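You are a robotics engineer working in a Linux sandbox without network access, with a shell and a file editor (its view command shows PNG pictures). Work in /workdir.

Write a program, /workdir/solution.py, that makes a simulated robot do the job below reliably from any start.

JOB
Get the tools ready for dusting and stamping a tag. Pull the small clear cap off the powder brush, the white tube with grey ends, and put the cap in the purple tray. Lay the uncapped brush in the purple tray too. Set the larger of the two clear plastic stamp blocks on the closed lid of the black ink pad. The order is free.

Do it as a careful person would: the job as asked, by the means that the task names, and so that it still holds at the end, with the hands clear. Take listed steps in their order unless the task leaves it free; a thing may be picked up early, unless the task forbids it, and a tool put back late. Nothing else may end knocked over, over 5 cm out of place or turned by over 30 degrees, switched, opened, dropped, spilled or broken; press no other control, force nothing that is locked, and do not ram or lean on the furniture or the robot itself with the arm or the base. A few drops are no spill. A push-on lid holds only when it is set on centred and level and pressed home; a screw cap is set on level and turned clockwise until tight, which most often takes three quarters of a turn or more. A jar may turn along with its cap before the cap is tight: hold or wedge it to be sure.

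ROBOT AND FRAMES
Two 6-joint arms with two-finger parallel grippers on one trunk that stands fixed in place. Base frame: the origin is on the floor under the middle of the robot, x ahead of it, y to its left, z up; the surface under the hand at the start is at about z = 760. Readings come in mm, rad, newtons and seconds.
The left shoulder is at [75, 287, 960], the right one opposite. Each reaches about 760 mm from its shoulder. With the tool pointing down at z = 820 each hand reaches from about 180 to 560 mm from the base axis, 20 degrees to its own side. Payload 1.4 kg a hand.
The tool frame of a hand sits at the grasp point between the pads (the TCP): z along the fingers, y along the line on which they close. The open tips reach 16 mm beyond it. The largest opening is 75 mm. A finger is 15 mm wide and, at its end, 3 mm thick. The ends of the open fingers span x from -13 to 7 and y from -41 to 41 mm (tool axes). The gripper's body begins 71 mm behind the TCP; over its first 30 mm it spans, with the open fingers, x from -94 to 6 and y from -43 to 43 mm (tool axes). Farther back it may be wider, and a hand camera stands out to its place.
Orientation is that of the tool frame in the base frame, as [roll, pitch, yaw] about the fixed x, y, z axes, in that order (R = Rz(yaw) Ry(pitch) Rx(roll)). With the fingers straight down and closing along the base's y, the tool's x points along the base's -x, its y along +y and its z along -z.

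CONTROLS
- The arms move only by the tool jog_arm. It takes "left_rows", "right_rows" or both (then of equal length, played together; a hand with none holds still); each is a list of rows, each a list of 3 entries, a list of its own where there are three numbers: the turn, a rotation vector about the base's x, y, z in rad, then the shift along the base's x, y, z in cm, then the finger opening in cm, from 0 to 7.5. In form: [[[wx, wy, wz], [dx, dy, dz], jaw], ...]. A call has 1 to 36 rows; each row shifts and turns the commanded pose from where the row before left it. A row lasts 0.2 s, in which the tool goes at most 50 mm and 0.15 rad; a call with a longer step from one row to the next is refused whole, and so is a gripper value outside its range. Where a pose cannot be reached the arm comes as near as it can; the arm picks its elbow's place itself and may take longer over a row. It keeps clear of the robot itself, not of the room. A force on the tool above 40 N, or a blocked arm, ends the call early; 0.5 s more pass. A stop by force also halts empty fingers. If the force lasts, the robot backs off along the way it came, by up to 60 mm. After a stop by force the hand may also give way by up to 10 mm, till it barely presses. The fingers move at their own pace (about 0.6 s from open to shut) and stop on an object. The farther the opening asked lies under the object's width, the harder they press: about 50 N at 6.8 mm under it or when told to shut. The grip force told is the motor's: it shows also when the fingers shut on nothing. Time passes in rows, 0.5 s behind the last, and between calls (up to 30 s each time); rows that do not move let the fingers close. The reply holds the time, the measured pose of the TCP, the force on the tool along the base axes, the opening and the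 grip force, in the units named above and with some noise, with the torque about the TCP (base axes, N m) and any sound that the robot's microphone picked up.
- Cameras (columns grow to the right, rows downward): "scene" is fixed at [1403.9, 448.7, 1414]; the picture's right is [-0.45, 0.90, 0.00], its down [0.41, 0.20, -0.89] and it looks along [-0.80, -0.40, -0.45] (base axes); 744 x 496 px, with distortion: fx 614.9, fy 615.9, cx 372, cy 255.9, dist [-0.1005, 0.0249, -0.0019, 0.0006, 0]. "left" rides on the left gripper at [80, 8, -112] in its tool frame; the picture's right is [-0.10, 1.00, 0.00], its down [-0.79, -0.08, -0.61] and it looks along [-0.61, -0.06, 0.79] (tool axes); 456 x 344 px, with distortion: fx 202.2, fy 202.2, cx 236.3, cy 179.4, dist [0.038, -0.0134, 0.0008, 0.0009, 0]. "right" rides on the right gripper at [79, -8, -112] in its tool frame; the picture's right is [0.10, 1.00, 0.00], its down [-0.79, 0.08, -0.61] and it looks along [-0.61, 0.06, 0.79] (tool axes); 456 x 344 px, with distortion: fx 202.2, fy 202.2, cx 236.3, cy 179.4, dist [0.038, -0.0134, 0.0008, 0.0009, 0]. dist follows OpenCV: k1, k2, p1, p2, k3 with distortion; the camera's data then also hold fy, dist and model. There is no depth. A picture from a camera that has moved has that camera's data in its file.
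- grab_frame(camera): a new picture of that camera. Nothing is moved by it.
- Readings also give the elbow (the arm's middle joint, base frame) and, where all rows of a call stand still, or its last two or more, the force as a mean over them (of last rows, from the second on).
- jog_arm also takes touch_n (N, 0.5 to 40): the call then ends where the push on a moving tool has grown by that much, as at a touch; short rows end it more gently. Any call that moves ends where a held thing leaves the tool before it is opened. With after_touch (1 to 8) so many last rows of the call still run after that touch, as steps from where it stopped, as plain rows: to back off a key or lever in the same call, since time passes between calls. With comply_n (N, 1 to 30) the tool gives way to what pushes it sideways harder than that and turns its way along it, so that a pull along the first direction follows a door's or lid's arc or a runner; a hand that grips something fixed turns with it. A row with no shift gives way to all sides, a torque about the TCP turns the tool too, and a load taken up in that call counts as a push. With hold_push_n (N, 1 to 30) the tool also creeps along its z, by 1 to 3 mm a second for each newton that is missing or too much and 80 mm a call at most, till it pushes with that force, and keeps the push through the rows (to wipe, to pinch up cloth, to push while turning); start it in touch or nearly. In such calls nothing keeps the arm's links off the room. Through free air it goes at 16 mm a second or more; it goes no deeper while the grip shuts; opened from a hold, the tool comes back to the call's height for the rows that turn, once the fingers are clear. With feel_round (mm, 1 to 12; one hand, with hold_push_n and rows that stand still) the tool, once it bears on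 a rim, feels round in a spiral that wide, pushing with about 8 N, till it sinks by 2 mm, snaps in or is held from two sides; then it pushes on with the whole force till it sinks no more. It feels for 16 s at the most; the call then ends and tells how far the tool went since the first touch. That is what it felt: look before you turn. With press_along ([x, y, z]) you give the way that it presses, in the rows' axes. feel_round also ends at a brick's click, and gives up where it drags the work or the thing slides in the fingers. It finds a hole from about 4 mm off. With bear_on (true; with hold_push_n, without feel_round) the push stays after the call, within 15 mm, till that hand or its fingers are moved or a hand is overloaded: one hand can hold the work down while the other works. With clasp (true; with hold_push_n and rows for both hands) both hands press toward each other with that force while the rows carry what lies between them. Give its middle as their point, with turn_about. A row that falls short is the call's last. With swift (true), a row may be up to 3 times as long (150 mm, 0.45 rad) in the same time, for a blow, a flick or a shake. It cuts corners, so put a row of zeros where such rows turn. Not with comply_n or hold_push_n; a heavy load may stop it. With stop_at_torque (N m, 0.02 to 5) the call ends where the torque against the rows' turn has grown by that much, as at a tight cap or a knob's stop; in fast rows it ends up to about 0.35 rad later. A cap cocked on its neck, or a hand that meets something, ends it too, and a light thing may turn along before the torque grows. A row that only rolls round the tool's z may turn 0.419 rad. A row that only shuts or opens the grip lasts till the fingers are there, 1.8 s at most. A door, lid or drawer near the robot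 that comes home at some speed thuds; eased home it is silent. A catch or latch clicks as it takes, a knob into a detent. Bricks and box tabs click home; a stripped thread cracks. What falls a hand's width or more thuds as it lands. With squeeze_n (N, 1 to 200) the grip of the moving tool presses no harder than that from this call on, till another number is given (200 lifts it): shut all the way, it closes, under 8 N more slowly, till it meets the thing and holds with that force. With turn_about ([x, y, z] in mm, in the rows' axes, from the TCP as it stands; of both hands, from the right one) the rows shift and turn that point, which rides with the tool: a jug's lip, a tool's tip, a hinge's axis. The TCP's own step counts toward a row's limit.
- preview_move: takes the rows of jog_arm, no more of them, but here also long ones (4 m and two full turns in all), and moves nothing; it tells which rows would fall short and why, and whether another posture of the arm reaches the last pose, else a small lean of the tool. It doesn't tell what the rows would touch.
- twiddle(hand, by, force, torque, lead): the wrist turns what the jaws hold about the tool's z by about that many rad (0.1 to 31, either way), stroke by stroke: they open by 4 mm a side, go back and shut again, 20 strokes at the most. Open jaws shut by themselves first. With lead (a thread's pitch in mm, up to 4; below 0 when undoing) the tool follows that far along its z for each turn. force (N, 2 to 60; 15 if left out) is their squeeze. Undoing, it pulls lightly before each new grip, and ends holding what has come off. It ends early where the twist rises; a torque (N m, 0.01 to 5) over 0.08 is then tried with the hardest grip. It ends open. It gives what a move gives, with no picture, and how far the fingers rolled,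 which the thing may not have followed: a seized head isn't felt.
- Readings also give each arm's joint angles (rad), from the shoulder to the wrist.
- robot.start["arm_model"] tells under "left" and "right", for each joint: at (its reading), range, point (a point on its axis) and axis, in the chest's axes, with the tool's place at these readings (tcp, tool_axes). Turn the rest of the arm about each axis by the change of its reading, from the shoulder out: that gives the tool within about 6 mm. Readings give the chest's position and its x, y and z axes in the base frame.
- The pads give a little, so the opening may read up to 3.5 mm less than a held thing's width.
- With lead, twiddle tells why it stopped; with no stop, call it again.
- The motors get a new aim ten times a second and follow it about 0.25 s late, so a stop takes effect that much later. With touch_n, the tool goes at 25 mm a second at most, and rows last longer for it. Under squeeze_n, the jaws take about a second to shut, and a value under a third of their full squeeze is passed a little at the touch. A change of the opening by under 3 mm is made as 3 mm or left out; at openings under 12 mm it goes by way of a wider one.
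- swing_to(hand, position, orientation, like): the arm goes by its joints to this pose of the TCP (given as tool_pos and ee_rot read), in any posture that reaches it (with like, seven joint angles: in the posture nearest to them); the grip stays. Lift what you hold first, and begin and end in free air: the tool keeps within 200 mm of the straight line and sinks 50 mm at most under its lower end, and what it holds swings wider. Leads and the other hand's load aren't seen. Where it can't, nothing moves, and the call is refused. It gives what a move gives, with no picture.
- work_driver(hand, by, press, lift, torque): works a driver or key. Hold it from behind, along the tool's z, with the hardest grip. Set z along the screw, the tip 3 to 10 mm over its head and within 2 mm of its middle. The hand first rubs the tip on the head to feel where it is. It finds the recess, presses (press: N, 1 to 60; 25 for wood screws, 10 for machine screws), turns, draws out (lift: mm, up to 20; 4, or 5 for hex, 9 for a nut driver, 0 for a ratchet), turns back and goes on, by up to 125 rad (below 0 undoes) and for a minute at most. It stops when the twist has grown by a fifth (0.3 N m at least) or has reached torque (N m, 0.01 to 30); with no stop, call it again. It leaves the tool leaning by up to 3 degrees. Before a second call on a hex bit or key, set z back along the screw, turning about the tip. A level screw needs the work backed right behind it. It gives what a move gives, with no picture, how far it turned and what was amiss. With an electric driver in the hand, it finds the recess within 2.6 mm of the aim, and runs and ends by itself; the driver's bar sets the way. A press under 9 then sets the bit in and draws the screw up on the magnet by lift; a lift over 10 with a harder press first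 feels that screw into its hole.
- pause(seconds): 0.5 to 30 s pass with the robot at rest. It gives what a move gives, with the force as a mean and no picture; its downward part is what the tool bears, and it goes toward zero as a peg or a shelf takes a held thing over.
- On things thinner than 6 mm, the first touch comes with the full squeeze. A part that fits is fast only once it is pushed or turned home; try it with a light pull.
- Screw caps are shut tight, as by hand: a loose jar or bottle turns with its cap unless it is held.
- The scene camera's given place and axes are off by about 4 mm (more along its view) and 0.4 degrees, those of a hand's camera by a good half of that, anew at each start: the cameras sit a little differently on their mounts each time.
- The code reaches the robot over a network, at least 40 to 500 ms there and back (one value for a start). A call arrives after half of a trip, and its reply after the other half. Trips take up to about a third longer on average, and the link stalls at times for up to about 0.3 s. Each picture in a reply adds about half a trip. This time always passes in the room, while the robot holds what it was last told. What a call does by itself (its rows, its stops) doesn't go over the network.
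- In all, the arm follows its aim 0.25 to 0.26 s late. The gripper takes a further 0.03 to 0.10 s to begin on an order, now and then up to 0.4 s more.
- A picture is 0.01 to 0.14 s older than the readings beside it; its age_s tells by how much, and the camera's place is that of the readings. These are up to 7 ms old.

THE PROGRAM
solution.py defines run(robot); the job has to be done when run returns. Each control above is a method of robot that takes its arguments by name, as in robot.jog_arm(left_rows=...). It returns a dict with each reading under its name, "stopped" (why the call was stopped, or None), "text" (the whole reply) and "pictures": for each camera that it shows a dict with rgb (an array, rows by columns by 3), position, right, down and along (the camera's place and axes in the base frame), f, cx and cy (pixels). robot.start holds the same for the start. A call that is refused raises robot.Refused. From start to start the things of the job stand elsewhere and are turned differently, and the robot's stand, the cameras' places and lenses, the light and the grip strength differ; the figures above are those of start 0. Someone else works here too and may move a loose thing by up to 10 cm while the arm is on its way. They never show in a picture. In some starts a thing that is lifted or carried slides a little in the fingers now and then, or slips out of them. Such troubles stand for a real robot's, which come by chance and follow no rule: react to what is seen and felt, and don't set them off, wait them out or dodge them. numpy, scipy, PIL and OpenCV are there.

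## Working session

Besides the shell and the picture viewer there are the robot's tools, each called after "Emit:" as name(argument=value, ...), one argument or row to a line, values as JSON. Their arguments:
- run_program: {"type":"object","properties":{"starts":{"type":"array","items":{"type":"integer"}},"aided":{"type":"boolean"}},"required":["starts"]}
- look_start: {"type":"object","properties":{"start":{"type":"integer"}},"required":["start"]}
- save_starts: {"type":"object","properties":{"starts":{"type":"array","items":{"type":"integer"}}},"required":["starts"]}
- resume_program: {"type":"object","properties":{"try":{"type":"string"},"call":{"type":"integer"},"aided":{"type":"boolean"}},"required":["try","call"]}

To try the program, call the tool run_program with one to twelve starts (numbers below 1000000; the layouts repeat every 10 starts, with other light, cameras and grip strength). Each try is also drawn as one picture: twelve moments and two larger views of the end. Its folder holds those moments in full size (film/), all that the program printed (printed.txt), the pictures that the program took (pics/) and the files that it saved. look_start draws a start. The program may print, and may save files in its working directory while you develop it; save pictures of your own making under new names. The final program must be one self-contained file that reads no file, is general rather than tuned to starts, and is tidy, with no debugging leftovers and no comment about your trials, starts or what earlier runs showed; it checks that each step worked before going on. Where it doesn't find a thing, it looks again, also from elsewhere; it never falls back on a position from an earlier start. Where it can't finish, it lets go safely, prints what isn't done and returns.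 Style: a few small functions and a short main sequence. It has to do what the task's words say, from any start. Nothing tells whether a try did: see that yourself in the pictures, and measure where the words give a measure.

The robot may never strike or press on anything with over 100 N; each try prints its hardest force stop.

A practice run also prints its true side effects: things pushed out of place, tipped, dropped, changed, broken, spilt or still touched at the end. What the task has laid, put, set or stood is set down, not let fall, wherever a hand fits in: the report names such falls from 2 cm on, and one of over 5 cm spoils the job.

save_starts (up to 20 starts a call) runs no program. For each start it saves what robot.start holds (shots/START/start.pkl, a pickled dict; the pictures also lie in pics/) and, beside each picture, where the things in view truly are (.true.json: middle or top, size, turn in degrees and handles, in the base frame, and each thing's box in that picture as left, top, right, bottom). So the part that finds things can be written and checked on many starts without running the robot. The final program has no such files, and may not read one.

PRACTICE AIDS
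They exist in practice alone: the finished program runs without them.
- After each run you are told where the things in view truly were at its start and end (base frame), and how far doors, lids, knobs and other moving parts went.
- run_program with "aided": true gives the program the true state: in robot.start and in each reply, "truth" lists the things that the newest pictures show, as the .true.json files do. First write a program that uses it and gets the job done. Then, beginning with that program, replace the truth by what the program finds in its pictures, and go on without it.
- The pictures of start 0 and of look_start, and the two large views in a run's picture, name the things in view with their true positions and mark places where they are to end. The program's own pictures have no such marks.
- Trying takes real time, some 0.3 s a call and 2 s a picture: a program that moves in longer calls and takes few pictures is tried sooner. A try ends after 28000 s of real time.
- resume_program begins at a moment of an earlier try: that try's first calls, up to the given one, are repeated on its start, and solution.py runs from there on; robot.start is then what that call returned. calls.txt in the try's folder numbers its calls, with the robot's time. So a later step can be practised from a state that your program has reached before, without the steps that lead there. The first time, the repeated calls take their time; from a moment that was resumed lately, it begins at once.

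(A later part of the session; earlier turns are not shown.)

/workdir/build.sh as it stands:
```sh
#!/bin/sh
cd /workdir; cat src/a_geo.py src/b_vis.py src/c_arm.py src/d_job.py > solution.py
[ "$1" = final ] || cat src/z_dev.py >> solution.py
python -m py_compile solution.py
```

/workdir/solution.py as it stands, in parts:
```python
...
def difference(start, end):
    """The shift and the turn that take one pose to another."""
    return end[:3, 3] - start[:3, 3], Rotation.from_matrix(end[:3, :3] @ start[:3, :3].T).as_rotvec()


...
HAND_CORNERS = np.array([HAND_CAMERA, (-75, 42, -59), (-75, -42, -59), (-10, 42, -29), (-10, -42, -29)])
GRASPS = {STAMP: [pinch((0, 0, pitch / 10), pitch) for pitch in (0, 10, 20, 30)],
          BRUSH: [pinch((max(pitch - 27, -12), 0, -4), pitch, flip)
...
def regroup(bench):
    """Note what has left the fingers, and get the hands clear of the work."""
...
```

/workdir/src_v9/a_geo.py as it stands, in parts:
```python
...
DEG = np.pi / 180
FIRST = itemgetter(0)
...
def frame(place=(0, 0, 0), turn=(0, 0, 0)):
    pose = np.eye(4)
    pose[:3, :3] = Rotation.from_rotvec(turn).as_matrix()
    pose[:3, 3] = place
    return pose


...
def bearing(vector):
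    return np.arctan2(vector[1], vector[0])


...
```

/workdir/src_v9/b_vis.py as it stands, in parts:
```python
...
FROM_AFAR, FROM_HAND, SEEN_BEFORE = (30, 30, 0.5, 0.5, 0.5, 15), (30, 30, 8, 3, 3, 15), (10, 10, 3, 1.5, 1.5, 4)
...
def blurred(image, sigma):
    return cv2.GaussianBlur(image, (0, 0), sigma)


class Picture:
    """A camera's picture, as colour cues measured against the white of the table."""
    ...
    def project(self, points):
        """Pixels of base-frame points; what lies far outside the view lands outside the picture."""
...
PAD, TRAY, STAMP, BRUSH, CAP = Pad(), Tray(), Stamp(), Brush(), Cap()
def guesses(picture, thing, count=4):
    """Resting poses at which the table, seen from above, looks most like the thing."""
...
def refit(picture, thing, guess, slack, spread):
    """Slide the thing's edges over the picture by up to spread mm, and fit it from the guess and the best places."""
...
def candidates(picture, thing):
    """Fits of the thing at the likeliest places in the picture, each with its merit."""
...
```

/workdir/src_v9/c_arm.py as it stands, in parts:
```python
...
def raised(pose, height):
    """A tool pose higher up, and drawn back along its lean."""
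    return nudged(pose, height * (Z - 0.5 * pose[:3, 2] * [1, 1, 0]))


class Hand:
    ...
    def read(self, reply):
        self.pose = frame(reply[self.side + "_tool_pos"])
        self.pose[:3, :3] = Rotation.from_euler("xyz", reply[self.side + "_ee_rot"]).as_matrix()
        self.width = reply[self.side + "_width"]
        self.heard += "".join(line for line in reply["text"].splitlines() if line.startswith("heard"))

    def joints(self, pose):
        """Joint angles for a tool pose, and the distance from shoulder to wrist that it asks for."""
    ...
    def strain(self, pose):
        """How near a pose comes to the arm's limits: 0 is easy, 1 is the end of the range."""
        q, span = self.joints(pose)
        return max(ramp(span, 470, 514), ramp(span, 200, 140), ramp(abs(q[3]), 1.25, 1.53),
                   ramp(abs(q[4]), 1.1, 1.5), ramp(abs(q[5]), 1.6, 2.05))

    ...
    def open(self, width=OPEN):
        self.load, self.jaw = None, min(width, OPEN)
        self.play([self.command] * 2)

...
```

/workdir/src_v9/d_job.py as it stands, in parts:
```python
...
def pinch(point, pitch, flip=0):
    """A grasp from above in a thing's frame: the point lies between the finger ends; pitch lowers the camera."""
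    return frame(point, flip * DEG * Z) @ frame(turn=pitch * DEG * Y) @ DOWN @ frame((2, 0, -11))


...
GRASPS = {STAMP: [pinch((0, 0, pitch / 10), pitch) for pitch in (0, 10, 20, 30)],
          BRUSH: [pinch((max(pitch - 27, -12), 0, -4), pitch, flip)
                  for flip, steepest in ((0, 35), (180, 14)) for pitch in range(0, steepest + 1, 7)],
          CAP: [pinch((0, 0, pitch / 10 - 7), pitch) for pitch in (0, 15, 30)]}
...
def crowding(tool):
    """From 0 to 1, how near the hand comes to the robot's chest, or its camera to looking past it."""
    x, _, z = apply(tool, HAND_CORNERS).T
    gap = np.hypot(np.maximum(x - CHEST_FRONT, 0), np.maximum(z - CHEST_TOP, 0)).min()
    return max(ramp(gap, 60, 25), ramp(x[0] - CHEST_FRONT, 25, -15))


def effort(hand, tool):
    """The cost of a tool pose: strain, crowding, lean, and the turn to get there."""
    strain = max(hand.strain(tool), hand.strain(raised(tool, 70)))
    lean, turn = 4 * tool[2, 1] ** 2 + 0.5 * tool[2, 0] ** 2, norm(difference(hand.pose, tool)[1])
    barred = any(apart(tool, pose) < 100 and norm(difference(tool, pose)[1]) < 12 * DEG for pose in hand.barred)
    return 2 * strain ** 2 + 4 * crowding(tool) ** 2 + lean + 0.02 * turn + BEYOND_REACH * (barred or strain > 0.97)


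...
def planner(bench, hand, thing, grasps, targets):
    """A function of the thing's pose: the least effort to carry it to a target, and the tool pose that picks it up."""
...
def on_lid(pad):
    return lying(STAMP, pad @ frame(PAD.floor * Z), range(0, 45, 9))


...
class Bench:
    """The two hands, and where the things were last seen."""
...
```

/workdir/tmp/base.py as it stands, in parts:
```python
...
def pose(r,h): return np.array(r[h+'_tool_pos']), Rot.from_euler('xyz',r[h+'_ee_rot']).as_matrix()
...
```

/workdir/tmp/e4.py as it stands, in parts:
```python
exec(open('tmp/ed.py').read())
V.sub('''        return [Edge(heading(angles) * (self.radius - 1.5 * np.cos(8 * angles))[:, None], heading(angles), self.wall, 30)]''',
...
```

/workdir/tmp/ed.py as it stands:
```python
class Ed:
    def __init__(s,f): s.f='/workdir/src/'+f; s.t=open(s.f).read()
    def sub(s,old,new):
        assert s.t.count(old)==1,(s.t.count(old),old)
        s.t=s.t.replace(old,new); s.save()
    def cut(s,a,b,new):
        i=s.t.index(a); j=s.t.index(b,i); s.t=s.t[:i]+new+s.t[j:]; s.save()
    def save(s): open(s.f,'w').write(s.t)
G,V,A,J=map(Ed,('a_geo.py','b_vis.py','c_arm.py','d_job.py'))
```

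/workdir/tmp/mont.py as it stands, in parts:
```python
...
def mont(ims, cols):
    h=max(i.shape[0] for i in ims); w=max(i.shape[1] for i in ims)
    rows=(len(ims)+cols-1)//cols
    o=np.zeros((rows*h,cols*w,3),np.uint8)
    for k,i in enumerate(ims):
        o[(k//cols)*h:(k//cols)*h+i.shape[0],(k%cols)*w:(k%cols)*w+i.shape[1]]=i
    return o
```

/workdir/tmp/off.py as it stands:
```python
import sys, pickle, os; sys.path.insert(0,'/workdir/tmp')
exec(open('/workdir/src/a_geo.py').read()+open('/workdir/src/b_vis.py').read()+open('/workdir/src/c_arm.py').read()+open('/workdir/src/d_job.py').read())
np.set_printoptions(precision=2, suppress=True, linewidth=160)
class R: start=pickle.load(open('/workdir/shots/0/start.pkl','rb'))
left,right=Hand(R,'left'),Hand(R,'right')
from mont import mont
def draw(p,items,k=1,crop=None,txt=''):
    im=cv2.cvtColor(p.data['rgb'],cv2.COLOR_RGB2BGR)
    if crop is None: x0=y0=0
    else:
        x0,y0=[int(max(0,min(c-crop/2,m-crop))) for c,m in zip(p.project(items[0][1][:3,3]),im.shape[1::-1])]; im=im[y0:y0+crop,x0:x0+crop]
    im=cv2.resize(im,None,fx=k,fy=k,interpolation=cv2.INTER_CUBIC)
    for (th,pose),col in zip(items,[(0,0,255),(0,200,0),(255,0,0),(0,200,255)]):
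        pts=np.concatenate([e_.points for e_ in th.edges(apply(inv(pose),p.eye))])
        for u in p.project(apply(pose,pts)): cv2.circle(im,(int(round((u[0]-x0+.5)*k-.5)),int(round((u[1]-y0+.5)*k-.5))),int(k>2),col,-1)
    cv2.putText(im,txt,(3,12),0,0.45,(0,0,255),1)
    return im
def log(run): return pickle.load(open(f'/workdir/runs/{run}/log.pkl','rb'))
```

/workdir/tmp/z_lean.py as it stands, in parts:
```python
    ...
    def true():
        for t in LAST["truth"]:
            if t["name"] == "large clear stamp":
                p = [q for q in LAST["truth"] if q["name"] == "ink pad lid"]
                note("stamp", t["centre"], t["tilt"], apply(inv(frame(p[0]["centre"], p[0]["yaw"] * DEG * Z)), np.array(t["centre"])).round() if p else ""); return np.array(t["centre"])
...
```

```bash
cd /workdir && cat > tmp/p1.py <<'E'
exec(open('/workdir/tmp/off.py').read())
st=frame((198,-211,766.5)); pad=frame((325,-226,768.5),0.5*Z)
for hand in right,left:
    hand.pose=hand.home
    rows=[]
    for yaw in range(0,360,15):
        for pitch in (-30,-20,-10,0,10,20,30,40):
            t=st@frame(turn=yaw*DEG*Z)@pinch((0,0,pitch/10),pitch)
            rows.append((effort(hand,t),yaw,pitch,hand.strain(t),hand.strain(raised(t,75)),crowding(t),hand.joints(t)[0]))
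    for r in sorted(rows,key=FIRST)[:14]: print(hand.side,np.round(r[:6],2),r[6])
E
OMP_NUM_THREADS=1 python tmp/p1.py
```

```text
right [  0.14 180.   -30.     0.     0.     0.  ] [0.33 0.63 2.17 0.83 0.16 0.29]
right [  0.6  165.   -30.     0.     0.     0.34] [0.22 0.6  2.24 0.77 0.23 0.42]
right [  0.6  195.   -30.     0.     0.     0.34] [0.44 0.66 2.13 0.87 0.09 0.15]
right [  1.06 195.   -20.     0.     0.     0.5 ] [0.46 0.48 2.29 0.71 0.07 0.18]
right [  1.06 165.   -20.     0.     0.     0.5 ] [0.26 0.43 2.39 0.63 0.17 0.5 ]
right [  1.11 180.   -20.     0.     0.     0.51] [0.36 0.46 2.33 0.68 0.12 0.34]
right [  2.13 150.   -30.     0.     0.     0.71] [0.11 0.55 2.33 0.69 0.3  0.56]
right [  2.13 210.   -30.     0.     0.     0.71] [0.55 0.67 2.11 0.89 0.01 0.02]
right [  2.94 150.   -20.     0.     0.     0.85] [0.17 0.38 2.46 0.57 0.22 0.66]
right [  2.94 210.   -20.     0.     0.     0.85] [0.55 0.49 2.28 0.72 0.01 0.03]
right [  4.02 180.   -10.     0.     0.     1.  ] [0.4  0.29 2.48 0.53 0.07 0.4 ]
right [  4.02 165.   -10.     0.     0.     1.  ] [0.33 0.26 2.52 0.5  0.1  0.58]
right [  4.02 195.   -10.     0.     0.     1.  ] [0.48 0.31 2.45 0.55 0.04 0.21]
right [  4.02 210.     0.     0.08   0.     1.  ] [0.56 0.14 2.61 0.39 0.   0.04]
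left [  2.97 210.   -30.     0.47   0.67   0.71] [-1.07  1.24  0.87  1.02 -0.52 -1.6 ]
left [  3.94 210.   -20.     0.5    0.73   0.85] [-1.12  1.21  0.86  1.05 -0.35 -1.65]
left [  4.08 120.    20.     0.     0.04   1.  ] [-1.32  1.02  1.11  0.67  0.09 -0.25]
left [  4.09 105.    20.     0.     0.     1.  ] [-1.31  1.01  1.12  0.66 -0.    0.  ]
left [ 4.09 90.   20.    0.    0.04  1.  ] [-1.3   1.02  1.11  0.68 -0.09  0.26]
left [  4.13 135.    20.     0.07   0.18   1.  ] [-1.33  1.04  1.07  0.73  0.18 -0.52]
left [  4.14 150.    30.     0.     0.     1.  ] [-1.38  0.96  1.26  0.57  0.39 -0.79]
left [  4.14 135.    30.     0.     0.     1.  ] [-1.36  0.9   1.37  0.41  0.28 -0.51]
left [  4.15 120.    30.     0.     0.     1.  ] [-1.34  0.87  1.44  0.32  0.14 -0.25]
left [ 4.15 75.   20.    0.07  0.18  1.  ] [-1.29  1.04  1.06  0.73 -0.18  0.52]
left [  4.15 105.    30.     0.     0.     1.  ] [-1.31  0.86  1.46  0.29 -0.    0.  ]
left [ 4.16 90.   30.    0.    0.    1.  ] [-1.28  0.87  1.44  0.32 -0.14  0.25]
left [ 4.16 75.   30.    0.    0.    1.  ] [-1.25  0.9   1.37  0.42 -0.28  0.52]
left [ 4.17 60.   30.    0.    0.    1.  ] [-1.23  0.96  1.26  0.57 -0.39  0.79]
```

```bash
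cd /workdir && ls shots | tr '\n' ' '; cat > tmp/p2.py <<'E'
exec(open('/workdir/tmp/off.py').read())
import json,glob
def truth(s):
    d=json.load(open(glob.glob(f'/workdir/shots/{s}/pics/*scene.true.json')[0]))
    return d
d=truth(0); print(type(d)); print(str(d)[:900])
E
OMP_NUM_THREADS=1 python tmp/p2.py
```

```text
0 1 10 11 12 13 14 15 16 17 18 19 2 20 21 22 23 24 25 26 27 28 29 3 30 31 32 33 34 35 36 37 38 39 4 5 6 7 8 9 <class 'dict'>
{'time_s': 0.0, 'things': [{'name': 'anti-static powder brush', 'centre': [472.0, -137.0, 776.0], 'size': [37.0, 37.0, 131.0], 'yaw': -143.0, 'tilt': 93, 'foot_top_z': [751.0, 801.0], 'box': [290, 282, 354, 300]}, {'name': 'powder tray', 'top': [607.0, 162.0, 763.0], 'size': [130.0, 84.0], 'yaw': 84.0}, {'name': 'large clear stamp', 'centre': [394.0, -18.0, 766.0], 'size': [65.0, 65.0, 13.0], 'yaw': 178.0, 'tilt': 0, 'foot_top_z': [760.0, 773.0], 'box': [375, 281, 406, 301]}, {'name': 'ink pad lid', 'centre': [290.0, -191.0, 772.0], 'size': [94.0, 65.0, 11.0], 'yaw': -135.0, 'tilt': 0, 'foot_top_z': [766.0, 777.0], 'box': [325, 241, 361, 265]}, {'name': 'gel pen', 'centre': [162.0, -621.0, 764.0], 'size': [9.0, 12.0, 137.0], 'yaw': -137.0, 'tilt': 90, 'foot_top_z': [757.0, 770.0], 'box': [205, 203, 255, 210]}, {'name': 'heat tool cord', 'centre': [399.0, -616.0, 768.0], 'corners': [[497.
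```

```bash
cd /workdir && cat > tmp/p2.py <<'E'
exec(open('/workdir/tmp/off.py').read())
import json,glob
def truth(s):
    d=json.load(open(glob.glob(f'/workdir/shots/{s}/pics/*scene.true.json')[0]))
    T={t['name']:t for t in d['things']}
    g=lambda n,k,z: frame([*T[n][k][:2],z],T[n]['yaw']*DEG*Z)
    return dict(stamp=g('large clear stamp','centre',766.5),pad=g('ink pad lid','centre',768.5),tray=g('powder tray','top',774),brush=g('anti-static powder brush','centre',776))
class B:
    clash=Bench.clash
def describe(t): return 'yaw %.0f pitch %.0f'%(np.degrees(bearing(t[:3,0])),-np.degrees(np.arcsin(t[2,0])))
if __name__=='__main__':
  new=[pinch((0,0,abs(p)/10),p) for p in range(-30,31,10)]
  for s in range(10):
    T=truth(s); b=B(); b.places={PAD:T['pad'],TRAY:T['tray'],BRUSH:T['brush']}; right.pose=right.home
    out=[]
    for gs in GRASPS[STAMP],new:
        c,t=planner(b,right,STAMP,gs,on_lid(T['pad']))(T['stamp']); out.append('%.2f %s'%(c,describe(t)))
    print(s,T['stamp'][:2,3],T['pad'][:2,3],T['tray'][:2,3],'%.0f'%np.degrees(bearing(T['tray'][:3,0])),out)
E
OMP_NUM_THREADS=1 python tmp/p2.py
```

```text
0 [394. -18.] [ 290. -191.] [607. 162.] 84 ['0.00 yaw 178 pitch -0', '0.00 yaw 178 pitch -0']
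1 [ 257. -128.] [ 361. -191.] [682. 103.] 21 ['0.02 yaw 129 pitch -0', '0.02 yaw 129 pitch -0']
2 [397. -76.] [ 361. -191.] [636. 232.] 42 ['0.00 yaw -170 pitch -0', '0.00 yaw -170 pitch -0']Traceback (most recent call last):
  File "/workdir/tmp/p2.py", line 14, in <module>
    T=truth(s); b=B(); b.places={PAD:T['pad'],TRAY:T['tray'],BRUSH:T['brush']}; right.pose=right.home
  File "/workdir/tmp/p2.py", line 7, in truth
    return dict(stamp=g('large clear stamp','centre',766.5),pad=g('ink pad lid','centre',768.5),tray=g('powder tray','top',774),brush=g('anti-static powder brush','centre',776))
                                                                                                     ~^^^^^^^^^^^^^^^^^^^^^^^^^
  File "/workdir/tmp/p2.py", line 6, in <lambda>
    g=lambda n,k,z: frame([*T[n][k][:2],z],T[n]['yaw']*DEG*Z)
                            ~~~~^^^
KeyError: 'top'
```

```bash
cd /workdir && sed -i "s/frame(\[\*T\[n\]\[k\]\[:2\],z\]/frame([*T[n].get('top',T[n].get('centre'))[:2],z]/" tmp/p2.py && OMP_NUM_THREADS=1 python tmp/p2.py
```

```text
0 [394. -18.] [ 290. -191.] [607. 162.] 84 ['0.00 yaw 178 pitch -0', '0.00 yaw 178 pitch -0']
1 [ 257. -128.] [ 361. -191.] [682. 103.] 21 ['0.02 yaw 129 pitch -0', '0.02 yaw 129 pitch -0']
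2 [397. -76.] [ 361. -191.] [636. 232.] 42 ['0.00 yaw -170 pitch -0', '0.00 yaw -170 pitch -0']
3 [369.  47.] [ 290. -191.] [532. 168.] -21 ['0.05 yaw -52 pitch -0', '0.05 yaw -52 pitch -0']
4 [392.  82.] [ 361. -120.] [662. 228.] 59 ['0.13 yaw 176 pitch 20', '0.13 yaw 176 pitch 20']
5 [267.  26.] [ 290. -120.] [540. 130.] 162 ['0.02 yaw -121 pitch -0', '0.02 yaw -121 pitch -0']
6 [366.  47.] [ 325. -155.] [589. 244.] -159 ['0.02 yaw 136 pitch -0', '0.02 yaw 136 pitch -0']
7 [ 237. -139.] [ 325. -226.] [655.  92.] -116 ['1.29 yaw -149 pitch -0', '0.05 yaw -149 pitch -10']
8 [254. -90.] [ 325. -156.] [517. 173.] 125 ['0.28 yaw -107 pitch -0', '0.04 yaw 163 pitch -10']
9 [386.  28.] [ 290. -191.] [626. 128.] -145 ['0.05 yaw 162 pitch 10', '0.05 yaw 162 pitch 10']
```

```bash
cd /workdir && python - <<'E'
exec(open('tmp/ed.py').read())
J.sub("GRASPS = {STAMP: [pinch((0, 0, pitch / 10), pitch) for pitch in (0, 10, 20, 30)],","GRASPS = {STAMP: [pinch((0, 0, abs(pitch) / 10), pitch) for pitch in range(-40, 31, 10)],")
E
./build.sh && cat > tmp/z_prev.py <<'E'

def _run(robot):
    bench = Bench(robot)
    regroup(bench)
    hand = bench.right
    def ok(t):
        rows = []; last = hand.command
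        for p in raised(t, 75), raised(t, 25), t:
            shift, turn = difference(last, p); rows.append([turn.tolist(), (shift / 10).tolist(), 7.5]); last = p
        return robot.r.preview_move(right_rows=rows)["text"].replace("\n", " ")[:260]
    pad = frame((325, -226, 768.5))
    for y in (-280, -211, -100, 0):
        for x in (150, 170, 185, 198, 215):
            c, t = planner(bench, hand, STAMP, GRASPS[STAMP], on_lid(pad))(frame((x, y, 766.5), 0.2 * Z))
            print(x, y, "%.2f yaw %.0f pitch %.0f" % (c, np.degrees(bearing(t[:3, 0])), -np.degrees(np.arcsin(t[2, 0]))), ok(t))
E
cat tmp/z_prev.py >> solution.py
```

```text
(no output)
```

Emit:
run_program(
  starts=[137],
  aided=true,
)

```text
start 137: the program ran to its end; ended at 12 s after 22 calls; force stops 0; side effects: none; picture: runs/036_start137/film.png
truly, at the start (base frame, mm): anti-static powder brush middle [507.0, -173.0, 776.0], turned -143.0 degrees; powder tray top [655.0, 92.0, 763.0], turned -116.0 degrees; large clear stamp middle [237.0, -139.0, 766.0], turned 121.0 degrees; ink pad lid middle [325.0, -226.0, 772.0], turned -135.0 degrees; watermark ink pad middle [325.0, -226.0, 767.0], turned -135.0 degrees; brush cap middle [529.0, -222.0, 774.0], turned -143.0 degrees; heat tool switch middle [566.0, -392.0, 792.0], turned to -0.0 degrees (shut 0.0, open -22.0); heat tool middle [575.0, -432.0, 792.0], turned -35.0 degrees; cross-lock tweezers middle [542.0, -528.0, 770.0], turned -51.0 degrees; tweezer arm middle [525.0, -520.0, 768.0], turned to -0.0 degrees (shut 0.0, open 4.0)
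truly, at the end (base frame, mm): anti-static powder brush middle [507.0, -173.0, 776.0], turned -143.0 degrees; powder tray top [655.0, 92.0, 763.0], turned -116.0 degrees; large clear stamp middle [237.0, -139.0, 766.0], turned 121.0 degrees; ink pad lid middle [325.0, -226.0, 772.0], turned -135.0 degrees; watermark ink pad middle [325.0, -226.0, 767.0], turned -135.0 degrees; heat tool switch middle [566.0, -392.0, 792.0], turned to -0.0 degrees (shut 0.0, open -22.0); heat tool middle [575.0, -432.0, 792.0], turned -35.0 degrees; tweezer arm middle [525.0, -520.0, 768.0], turned to -0.0 degrees (shut 0.0, open 4.0); gel pen middle [197.0, -656.0, 764.0], turned -137.0 degrees; cross-lock tweezers middle [542.0, -528.0, 770.0], turned -51.0 degrees; brush cap middle [529.0, -222.0, 774.0], turned -143.0 degrees; heat tool cord middle [434.0, -651.0, 768.0]; gel pen middle [261.0, -740.0, 764.0], turned -128.0 degrees; wire stand middle [628.0, -470.0, 773.0], turned to -0.0 degrees (shut 0.0, open 62.0); card strip middle [71.0, -707.0, 760.0], turned -132.0 degrees; card strip middle [117.0, -753.0, 760.0], turned -137.0 degrees
truly, parts that move: heat tool switch turns from 0 (shut) to -22 (open) degrees: -0 at the start, -0 to -0 on the way, -0 at the end; tweezer arm turns from 0 (shut) to 4 (open) degrees: -0 at the start, -0 to -0 on the way, -0 at the end; wire stand turns from 0 (shut) to 62 (open) degrees: -0 at the start, -0 to -0 on the way, -0 at the end
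150 -280 4.13 yaw -169 pitch -20 right hand would fall short: row 1, 2, 3 (row 1: the arm would meet the robot's body; short by 40.0 mm and 0.087 rad; no clear posture reaches the last pose from here)
170 -280 3.83 yaw -169 pitch -40 right hand would fall short: row 2, 3 (row 2: the arm would meet the robot's body; short by 11.0 mm and 0.0 rad; another posture of the arm reaches the last pose)
185 -280 1.41 yaw -169 pitch -40 every row is in reach
198 -280 0.54 yaw -169 pitch -40 every row is in reach
215 -280 0.15 yaw -169 pitch -20 every row is in reach
150 -211 4.06 yaw -124 pitch -10 right hand would fall short: row 1, 2, 3 (row 1: the arm would meet the robot's body; short by 59.0 mm and 0.244 rad; no clear posture reaches the last pose from here)
170 -211 3.83 yaw -169 pitch -40 right hand would fall short: row 2, 3 (row 2: the arm would meet the robot's body; short by 11.0 mm and 0.0 rad; another posture of the arm reaches the last pose)
185 -211 1.45 yaw -169 pitch -40 every row is in reach
198 -211 0.54 yaw -169 pitch -30 every row is in reach
215 -211 0.15 yaw -169 pitch -20 every row is in reach
150 -100 4.00 yaw -169 pitch -0 right hand would fall short: row 1, 2, 3 (row 1: the arm would meet the robot's body; short by 73.0 mm and 0.052 rad; no clear posture reaches the last pose from here)
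170 -100 4.00 yaw -169 pitch -0 right hand would fall short: row 1, 2, 3 (row 1: the arm would meet the robot's body; short by 28.0 mm and 0.017 rad; no clear posture reaches the last pose from here)
185 -100 1.85 yaw -169 pitch -30 every row is in reach
198 -100 0.54 yaw -169 pitch -30 every row is in reach
215 -100 0.15 yaw -169 pitch -20 every row is in reach
150 0 4.00 yaw -169 pitch -0 right hand would fall short: row 1, 2, 3 (row 1: the arm would meet the robot's body; short by 94.0 mm and 0.035 rad; no clear posture reaches the last pose from here)
170 0 4.00 yaw -169 pitch -0 right hand would fall short: row 1, 2, 3 (row 1: the arm would meet the robot's body; short by 43.0 mm and 0.017 rad; no clear posture reaches the last pose from here)
185 0 2.18 yaw -169 pitch -30 every row is in reach
198 0 1.12 yaw -169 pitch -30 every row is in reach
215 0 0.15 yaw -169 pitch -20 every row is in reach
```

```bash
cd /workdir && python - <<'E'
exec(open('tmp/ed.py').read())
J.sub("range(-40, 31, 10)","range(-30, 31, 10)")
E
./build.sh
```

```text
(no output)
```

Emit:
run_program(
  starts=[131,137],
  aided=true,
)

```text
start 131: the program ran to its end; ended at 932 s after 374 calls; force stops 0; side effects: none; picture: runs/037_start131/film.png
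truly, at the start (base frame, mm): anti-static powder brush middle [542.0, -137.0, 776.0], turned -143.0 degrees; powder tray top [682.0, 103.0, 763.0], turned 21.0 degrees; large clear stamp middle [257.0, -128.0, 766.0], turned -96.0 degrees; ink pad lid middle [361.0, -191.0, 772.0], turned -135.0 degrees; watermark ink pad middle [361.0, -191.0, 767.0], turned -135.0 degrees; brush cap middle [565.0, -187.0, 774.0], turned -143.0 degrees; heat tool switch middle [602.0, -357.0, 792.0], turned to -0.0 degrees (shut 0.0, open -22.0); heat tool middle [610.0, -397.0, 792.0], turned -35.0 degrees; cross-lock tweezers middle [577.0, -493.0, 770.0], turned -51.0 degrees; tweezer arm middle [560.0, -485.0, 768.0], turned to -0.0 degrees (shut 0.0, open 4.0); wire stand middle [663.0, -435.0, 773.0], turned to -0.0 degrees (shut 0.0, open 62.0)
truly, at the end (base frame, mm): anti-static powder brush middle [696.0, 112.0, 799.0], turned 42.0 degrees; powder tray top [691.0, 100.0, 763.0], turned 21.0 degrees; large clear stamp middle [225.0, -220.0, 766.0], turned -92.0 degrees; ink pad lid middle [361.0, -191.0, 772.0], turned -135.0 degrees; watermark ink pad middle [361.0, -191.0, 767.0], turned -135.0 degrees; gel pen middle [233.0, -621.0, 764.0], turned -137.0 degrees; tweezer arm middle [560.0, -485.0, 768.0], turned to -0.0 degrees (shut 0.0, open 4.0); heat tool cord middle [470.0, -616.0, 768.0]; cross-lock tweezers middle [577.0, -493.0, 770.0], turned -51.0 degrees; heat tool middle [610.0, -397.0, 792.0], turned -35.0 degrees; heat tool switch middle [602.0, -357.0, 792.0], turned to -0.0 degrees (shut 0.0, open -22.0); gel pen middle [296.0, -705.0, 764.0], turned -128.0 degrees; card strip middle [106.0, -672.0, 760.0], turned -132.0 degrees; card strip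 middle [152.0, -718.0, 760.0], turned -137.0 degrees; wire stand middle [663.0, -435.0, 773.0], turned to -0.0 degrees (shut 0.0, open 62.0)
truly, parts that move: heat tool switch turns from 0 (shut) to -22 (open) degrees: -0 at the start, -0 to -0 on the way, -0 at the end; tweezer arm turns from 0 (shut) to 4 (open) degrees: -0 at the start, -0 to -0 on the way, -0 at the end; wire stand turns from 0 (shut) to 62 (open) degrees: -0 at the start, -0 to -0 on the way, -0 at the end; right powder box latch turns from 0 (shut) to 100 (open) degrees: -0 at the start, -0 to -0 on the way, -0 at the end; left powder box latch turns from 0 (shut) to 100 (open) degrees: -0 at the start, -0 to -0 on the way, -0 at the end
Setback while trying to set the large stamp on the ink pad: the large stamp is not where it was
Setback while trying to set the large stamp on the ink pad: the large stamp is not where it was
Setback while trying to set the large stamp on the ink pad: the large stamp is nowhere to be seen
Setback while trying to set the large stamp on the ink pad: the large stamp is nowhere to be seen
Setback while trying to set the large stamp on the ink pad: the large stamp is nowhere to be seen
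Setback while trying to set the large stamp on the ink pad: the large stamp is nowhere to be seen
Setback while trying to set the large stamp on the ink pad: the large stamp is nowhere to be seen
Setback while trying to set the large stamp on the ink pad: the large stamp is nowhere to be seen
NOT DONE: set the large stamp on the ink pad
Setback while trying to lay the brush in the tray: the brush is not well placed on the tray
Setback while trying to lay the brush in the tray: the brush is nowhere to be seen
Setback while trying to lay the brush in the tray: the brush is nowhere to be seen
Setback while trying to lay the brush in the tray: the brush is nowhere to be seen
Setback while trying to lay the brush in the tray: the brush is not where it was
Setback while trying to lay the brush in the tray: the left hand cannot reach there
Setback while trying to lay the brush in the tray: the right hand cannot reach there
Setback while trying to lay the brush in the tray: the right hand cannot reach there
NOT DONE: lay the brush in the tray

start 137: the program ran to its end; ended at 242 s after 158 calls; force stops 0; side effects: none; picture: runs/037_start137/film.png
truly, at the start (base frame, mm): anti-static powder brush middle [507.0, -173.0, 776.0], turned -143.0 degrees; powder tray top [655.0, 92.0, 763.0], turned -116.0 degrees; large clear stamp middle [237.0, -139.0, 766.0], turned 121.0 degrees; ink pad lid middle [325.0, -226.0, 772.0], turned -135.0 degrees; watermark ink pad middle [325.0, -226.0, 767.0], turned -135.0 degrees; brush cap middle [529.0, -222.0, 774.0], turned -143.0 degrees; heat tool switch middle [566.0, -392.0, 792.0], turned to -0.0 degrees (shut 0.0, open -22.0); heat tool middle [575.0, -432.0, 792.0], turned -35.0 degrees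; cross-lock tweezers middle [542.0, -528.0, 770.0], turned -51.0 degrees; tweezer arm middle [525.0, -520.0, 768.0], turned to -0.0 degrees (shut 0.0, open 4.0)
truly, at the end (base frame, mm): anti-static powder brush middle [678.0, 75.0, 779.0], turned -36.0 degrees; powder tray top [655.0, 92.0, 763.0], turned -116.0 degrees; large clear stamp middle [324.0, -226.0, 784.0], turned 22.0 degrees; ink pad lid middle [325.0, -225.0, 772.0], turned -135.0 degrees; watermark ink pad middle [325.0, -225.0, 767.0], turned -135.0 degrees; heat tool switch middle [566.0, -392.0, 792.0], turned to -0.0 degrees (shut 0.0, open -22.0); heat tool middle [575.0, -432.0, 792.0], turned -35.0 degrees; tweezer arm middle [525.0, -520.0, 768.0], turned to -0.0 degrees (shut 0.0, open 4.0); gel pen middle [197.0, -656.0, 764.0], turned -137.0 degrees; cross-lock tweezers middle [542.0, -528.0, 770.0], turned -51.0 degrees; heat tool cord middle [434.0, -651.0, 768.0]; gel pen middle [261.0, -740.0, 764.0], turned -128.0 degrees; wire stand middle [628.0, -470.0, 773.0], turned to -0.0 degrees (shut 0.0, open 62.0); card strip middle [71.0, -707.0, 760.0], turned -132.0 degrees; card strip middle [117.0, -753.0, 760.0], turned -137.0 degrees
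truly, parts that move: heat tool switch turns from 0 (shut) to -22 (open) degrees: -0 at the start, -0 to -0 on the way, -0 at the end; tweezer arm turns from 0 (shut) to 4 (open) degrees: -0 at the start, -0 to -0 on the way, -0 at the end; wire stand turns from 0 (shut) to 62 (open) degrees: -0 at the start, -0 to -0 on the way, -0 at the end; right powder box latch turns from 0 (shut) to 100 (open) degrees: -0 at the start, -0 to -0 on the way, -0 at the end; left powder box latch turns from 0 (shut) to 100 (open) degrees: -0 at the start, -0 to -0 on the way, -0 at the end
Setback while trying to set the large stamp on the ink pad: the large stamp has moved
```

```bash
cd /workdir && head -60 runs/037_start131/notes.txt | cut -c1-200; cat runs/035_start131/printed.txt; cat tmp/show.py
```

```text
[3 t9 p0] search scene large stamp [ 257. -125.  766.] 0.95 
[3 t9 p0] search scene ink pad [ 365. -187.  768.] 1.00 
[3 t9 p0] search scene brush None 0.00 
[3 t9 p0] search scene tray [685. 106. 774.] 0.95 
[6 t22 p1] search right large stamp [ 253. -134.  762.] 0.77 [-3.6 -9.9 -4.2]
[8 t25 p2] search right large stamp [ 253. -134.  763.] 0.67 [-0.3  0.9  0.7]
[10 t28 p3] search right large stamp None 0.00 
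[10 t28 p3] SETBACK the large stamp is not where it was set_stamp/place/fetch/pick/approach/see/miss
[14 t37 p4] search scene large stamp [ 225. -217.  766.] 0.89 
[17 t42 p5] search right large stamp None 0.00 
[17 t42 p5] SETBACK the large stamp is not where it was set_stamp/place/fetch/pick/approach/see/miss
[19 t47 p6] search scene large stamp [ 225. -217.  766.] 0.89 
[21 t52 p7] search right large stamp None 0.00 
[23 t55 p8] search right large stamp None 0.00 
[25 t59 p9] search right large stamp None 0.00 
[27 t63 p10] search right large stamp None 0.00 
[29 t68 p11] search right large stamp None 0.00 
[31 t71 p12] search right large stamp None 0.00 
[33 t76 p13] search right large stamp None 0.00 
[35 t82 p14] search right large stamp None 0.00 
[37 t85 p15] search right large stamp None 0.00 
[39 t92 p16] search right large stamp None 0.00 
[39 t92 p16] SETBACK the large stamp is nowhere to be seen set_stamp/place/find/miss
[41 t98 p17] search scene large stamp [ 225. -217.  766.] 0.91 
[43 t103 p18] search right large stamp None 0.00 
[45 t108 p19] search right large stamp None 0.00 
[47 t111 p20] search right large stamp None 0.00 
[49 t116 p21] search right large stamp None 0.00 
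[51 t120 p22] search right large stamp None 0.00 
[53 t124 p23] search right large stamp None 0.00 
[55 t130 p24] search right large stamp None 0.00 
[57 t135 p25] search right large stamp None 0.00 
[59 t139 p26] search right large stamp None 0.00 
[61 t145 p27] search right large stamp None 0.00 
[61 t145 p27] SETBACK the large stamp is nowhere to be seen set_stamp/place/find/miss
[63 t152 p28] search scene large stamp [ 225. -217.  766.] 0.89 
[65 t156 p29] search right large stamp None 0.00 
[67 t160 p30] search right large stamp None 0.00 
[69 t163 p31] search right large stamp None 0.00 
[71 t169 p32] search right large stamp None 0.00 
[73 t174 p33] search right large stamp None 0.00 
[75 t177 p34] search right large stamp None 0.00 
[77 t184 p35] search right large stamp None 0.00 
[79 t190 p36] search right large stamp None 0.00 
[81 t194 p37] search right large stamp None 0.00 
[83 t200 p38] search right large stamp None 0.00 
[83 t200 p38] SETBACK the large stamp is nowhere to be seen set_stamp/place/find/miss
[85 t208 p39] search scene large stamp [ 225. -217.  766.] 0.89 
[87 t213 p40] search right large stamp None 0.00 
[89 t219 p41] search right large stamp None 0.00 
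[91 t222 p42] search right large stamp None 0.00 
[93 t228 p43] search right large stamp None 0.00 
[95 t232 p44] search right large stamp None 0.00 
[97 t236 p45] search right large stamp None 0.00 
[99 t241 p46] search right large stamp None 0.00 
[101 t246 p47] search right large stamp None 0.00 
[103 t250 p48] search right large stamp None 0.00 
[105 t256 p49] search right large stamp None 0.00 
[105 t256 p49] SETBACK the large stamp is nowhere to be seen set_stamp/place/find/miss
[107 t262 p50] search scene large stamp [ 225. -217.  766.] 0.91 
Setback while trying to lay the brush in the tray: the brush is not well placed on the tray
Setback while trying to lay the brush in the tray: the brush is nowhere to be seen
Setback while trying to lay the brush in the tray: the brush is nowhere to be seen
Setback while trying to lay the brush in the tray: the left hand cannot reach there
Setback while trying to lay the brush in the tray: the right hand cannot reach there
Setback while trying to lay the brush in the tray: the right hand cannot reach there
Setback while trying to lay the brush in the tray: the right hand cannot reach there
Setback while trying to lay the brush in the tray: the right hand cannot reach there
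NOT DONE: lay the brush in the tray
"""python tmp/show.py RUN first last [cols] [out] : pictures of a run with the last fit of each thing drawn"""
import sys, pickle, os; sys.path.insert(0,'/workdir/tmp')
exec(open('/workdir/src/a_geo.py').read()+open('/workdir/src/b_vis.py').read())
from mont import mont
L=pickle.load(open(f'/workdir/runs/{sys.argv[1]}/log.pkl','rb'))
idx=eval(sys.argv[2]) if len(sys.argv)>2 else range(len(L))
cols=int(sys.argv[3]) if len(sys.argv)>3 else 4
sc=float(sys.argv[5]) if len(sys.argv)>5 else 1
ims=[]
for i in idx:
    e=L[i]; p=Picture(e['data']); im=cv2.cvtColor(e['data']['rgb'],cv2.COLOR_RGB2BGR)
    k=sc*456/im.shape[1] if len(idx)>1 else sc
    im=cv2.resize(im,None,fx=k,fy=k,interpolation=cv2.INTER_CUBIC)
    best={}
    for n,g,pose,s in e.get('result',e['fits']):
        if pose is not None: best[n]=(pose,s)
    txt=f"{i} {e['cam']} {e['tag'][-28:]}"
    for j,(n,(pose,s)) in enumerate(best.items()):
        th=globals()[n]()
        pts=np.concatenate([e_.points for e_ in th.edges(apply(inv(pose),p.eye))])
        for u in p.project(apply(pose,pts)): cv2.circle(im,(int(round((u[0]+.5)*k-.5)),int(round((u[1]+.5)*k-.5))),0,(0,0,255),-1)
        cv2.putText(im,f"{n} {s:.2f}",(3,28+14*j),0,0.45,(0,0,255),1)
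    cv2.putText(im,txt,(3,12),0,0.45,(255,0,0),1)
    ims.append(im)
out=sys.argv[4] if len(sys.argv)>4 else 'm0'
cv2.imwrite(f'/workdir/tmp/{out}.png',mont(ims,cols)); print(len(L))
```

```bash
cd /workdir && OMP_NUM_THREADS=1 python tmp/show.py 037_start131 "[1,2,3,4,5,6,7,8,9]" 3 m0
```

```text
141
```

View /workdir/tmp/m0.png

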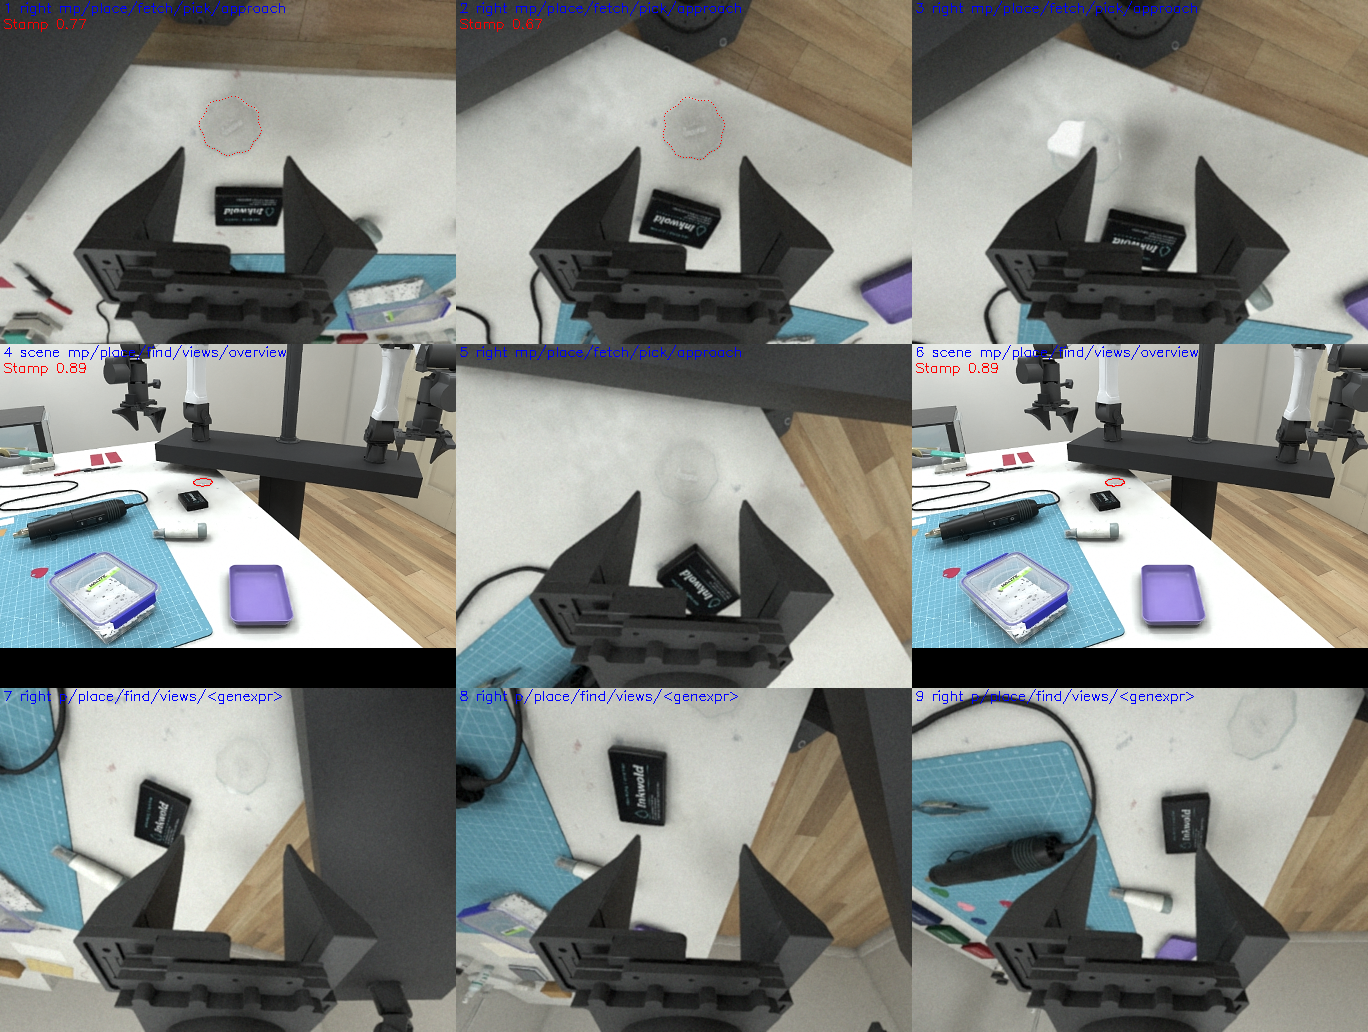

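```bash
cd /workdir && cat > tmp/p3.py <<'E'
exec(open('/workdir/tmp/off.py').read())
L=log('037_start131')
ims=[]
for i in [1,2,5,7,9,12]:
    e=L[i]; p=Picture(e['data'],420,FROM_HAND)
    tr=[t for t in e['truth']['things'] if t['name']=='large clear stamp'] if isinstance(e['truth'],dict) else [t for t in e['truth'] if t['name']=='large clear stamp']
    if not tr: continue
    c=np.array(tr[0]['centre'],float)
    gs=[(round(float(l),2),g[:2,3].round()) for l,g in guesses(p,STAMP)]
    cands=sorted(candidates(p,STAMP),key=FIRST,reverse=True)[:3]
    s=refit(p,STAMP,frame(c),FROM_HAND,30)
    print(i,c,gs,[(round(float(m),2),q[:3,3].round()) for m,q in cands],'refit %.2f'%s.support,s.pose[:3,3].round())
    u=p.project(s.pose[:3,3]); x0,y0=[int(max(0,min(a-60,m-120))) for a,m in zip(u,(456,344))]
    cr=lambda im: cv2.resize(im[y0:y0+120,x0:x0+120],None,fx=2,fy=2,interpolation=cv2.INTER_CUBIC)
    g=lambda a: cv2.cvtColor(np.clip(a,0,255).astype(np.uint8),cv2.COLOR_GRAY2BGR)
    det=p.log_light-blurred(p.log_light,5)
    ims+= [cr(cv2.cvtColor(e['data']['rgb'],cv2.COLOR_RGB2BGR)),cr(g(100+100*p.glass)),cr(g(128+det*2000)),cr(g(255*p.white))]
cv2.imwrite('/workdir/tmp/m0.png',mont(ims,4))
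E
OMP_NUM_THREADS=1 python tmp/p3.py
```

```text
1 [ 257. -128.  766.] [(0.55, array([ 252., -132.])), (0.35, array([515., -78.])), (0.3, array([ 200., -162.])), (0.29, array([ 160., -425.]))] [(0.58, array([ 253., -134.,  764.])), (0.4, array([ 253., -135.,  761.])), (0.38, array([ 253., -135.,  764.]))] refit 0.54 [ 255. -136.  758.]
2 [ 257. -128.  766.] [(0.47, array([ 252., -132.])), (0.31, array([268., -98.])), (0.29, array([352., -45.])), (0.25, array([ 285., -178.]))] [(0.33, array([ 252., -133.,  766.])), (0.32, array([ 252., -133.,  766.])), (0.32, array([ 252., -133.,  766.]))] refit 0.71 [ 254. -134.  761.]
5 [ 225. -220.  766.] [(0.42, array([ 218., -222.])), (0.31, array([392., -45.])), (0.25, array([ 235., -138.])), (0.22, array([ 270., -215.]))] [(0.27, array([ 217., -221.,  770.])), (0.25, array([ 217., -221.,  771.])), (0.25, array([ 217., -221.,  771.]))] refit 0.41 [ 225. -222.  745.]
7 [ 225. -220.  766.] [(0.38, array([ 215., -228.])), (0.31, array([ 195., -170.])), (0.28, array([ 345., -282.])), (0.28, array([322., -85.]))] [(0.3, array([ 215., -227.,  766.])), (0.29, array([ 215., -227.,  765.])), (0.27, array([ 215., -227.,  767.]))] refit 0.56 [ 215. -226.  764.]
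9 [ 225. -220.  766.] [(0.54, array([ 218., -212.])), (0.35, array([ 532., -170.])), (0.32, array([ 352., -268.])), (0.29, array([ 458., -225.]))] [(0.38, array([ 219., -215.,  772.])), (0.36, array([ 218., -213.,  769.])), (0.36, array([ 219., -215.,  773.]))] refit 0.79 [ 218. -213.  767.]
12 [ 225. -220.  766.] [(0.3, array([ 525., -175.])), (0.26, array([400., -95.])), (0.25, array([ 398., -228.])), (0.23, array([380., -62.]))] [(0.25, array([ 546., -147.,  747.])), (0.23, array([ 545., -149.,  749.])), (0.23, array([ 547., -147.,  747.]))] refit 0.10 [ 255. -239.  789.]
```

View /workdir/tmp/m0.png

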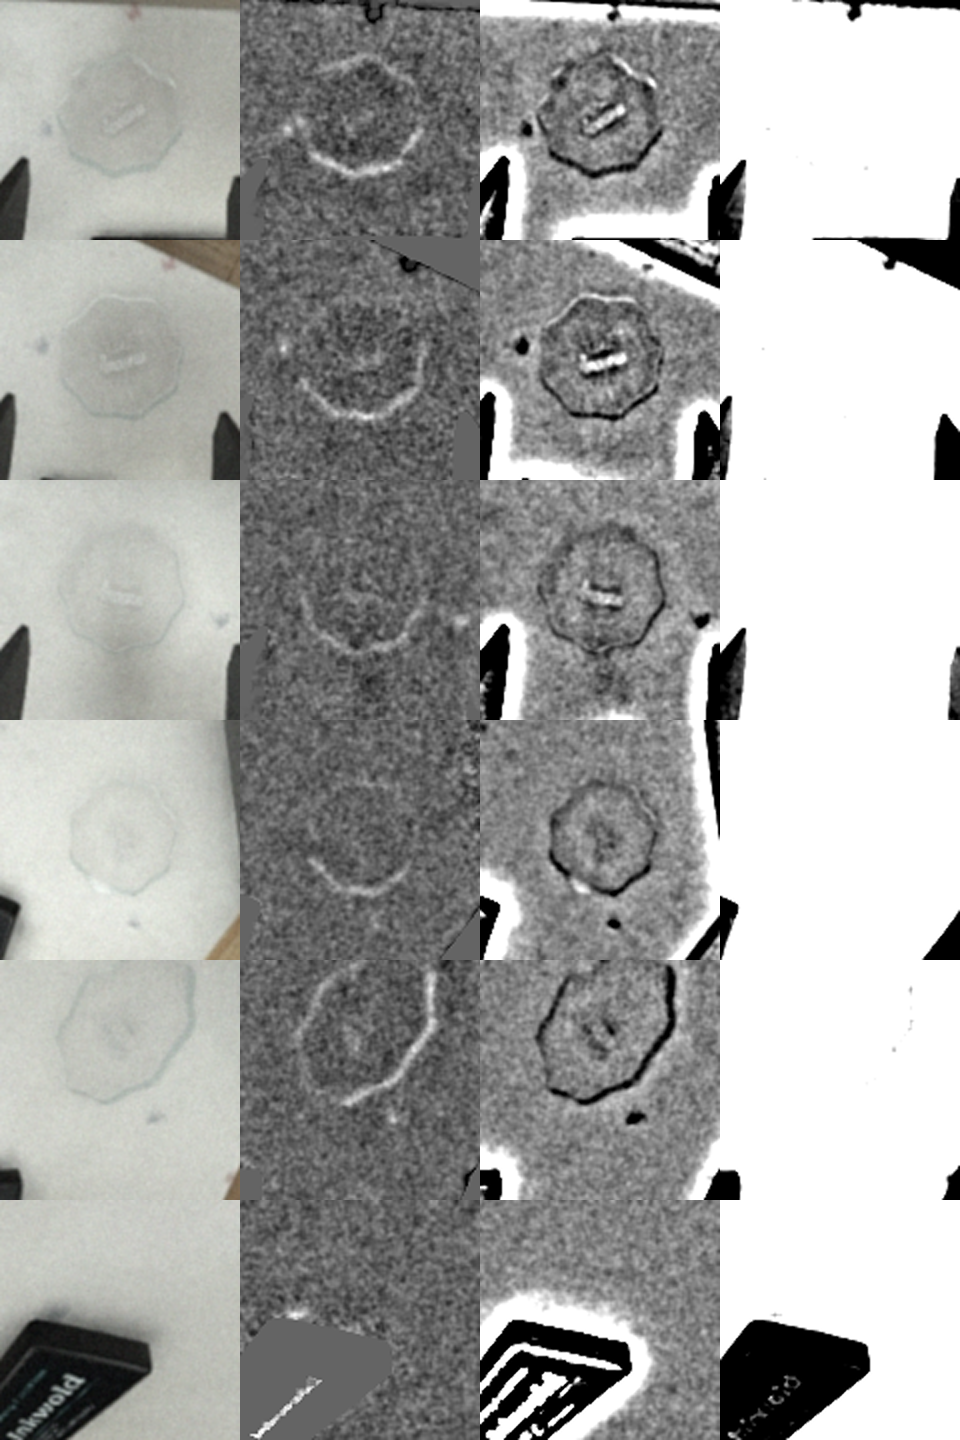

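```bash
cd /workdir && cat tmp/ab.py; ls runs | wc -l; ls runs/*/log.pkl | wc -l; nproc; free -g | head -2
```

```text
"""old against new vision on the logged searches"""
exec(open('/workdir/tmp/off.py').read())
import glob
from multiprocessing import Pool
OLD={'__name__':'old'}; exec(open('/workdir/src/a_geo.py').read()+open('/workdir/tmp/b_vis_old.py').read(),OLD); NEW=globals()
clip={(r,i):f for r,i,f in pickle.load(open('/workdir/tmp/clip.pkl','rb'))}
D=[]
for d in sorted(glob.glob('/workdir/runs/0*_start*')):
    r=d.split('/')[-1]
    if r<'022' or not os.path.exists(d+'/log.pkl'): continue
    prev={}
    for i,e in enumerate(log(r)):
        for n,exp,res,s in e['result']:
            kind='search'
            if 'check_grip' in e['tag']: kind='hand'
            if 'pull_cap' in e['tag']: kind='air'
            if n=='Stamp' and any(q[0]=='Pad' for q in e['result']) and exp is not None and abs(exp[2,3]-[q for q in e['result'] if q[0]=='Pad'][0][2][2,3] if [q for q in e['result'] if q[0]=='Pad'][0][2] is not None else 1)<1e-9: kind='pad'
            again=prev.get(n)==(i-1,e['tag']); prev[n]=(i,e['tag'])
            if clip.get((r,i),0)>0.002 or (n=='Brush' and kind=='search' and (exp is None or s<0.75)):
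                D.append((f'{r[1:3]}_{r[9:]}.{i}',e['data'],e['cam'],n,kind,exp,again,clip.get((r,i),0)))
def go(M,k):
    name,data,cam,n,kind,exp,again,f=D[k]
    p=M['Picture'](data,*((420,M['FROM_HAND']) if cam!='scene' else ()))
    th=M['OfferedBrush']() if n=='OfferedBrush' else M[n.upper()]
    if kind=='hand': return tuple(M['refit'](p,th,exp,M['IN_HAND'],16))
    if kind=='air': return tuple(M['refit'](p,th,exp,M['IN_AIR'],16 if again else 50))
    r=M['stamp_at_pad'](p,exp) if kind=='pad' else M['search'](p,th,exp,M['SEEN_BEFORE'] if again else M['FROM_HAND'])
    return r,(0 if r is None else M['fit'](p,th,r,(1,1,1,.3,.3,.3)).support)
def one(k): return go(OLD,k),go(NEW,k)
if __name__=='__main__':
    print(len(D),flush=True)
    with Pool(2) as P: R_=P.map(one,range(len(D)),4)
    pickle.dump((D,R_),open('/workdir/tmp/ab.pkl','wb'))
148
122
2
               total        used        free      shared  buff/cache   available
Mem:               3           0           3           0           0           3
```

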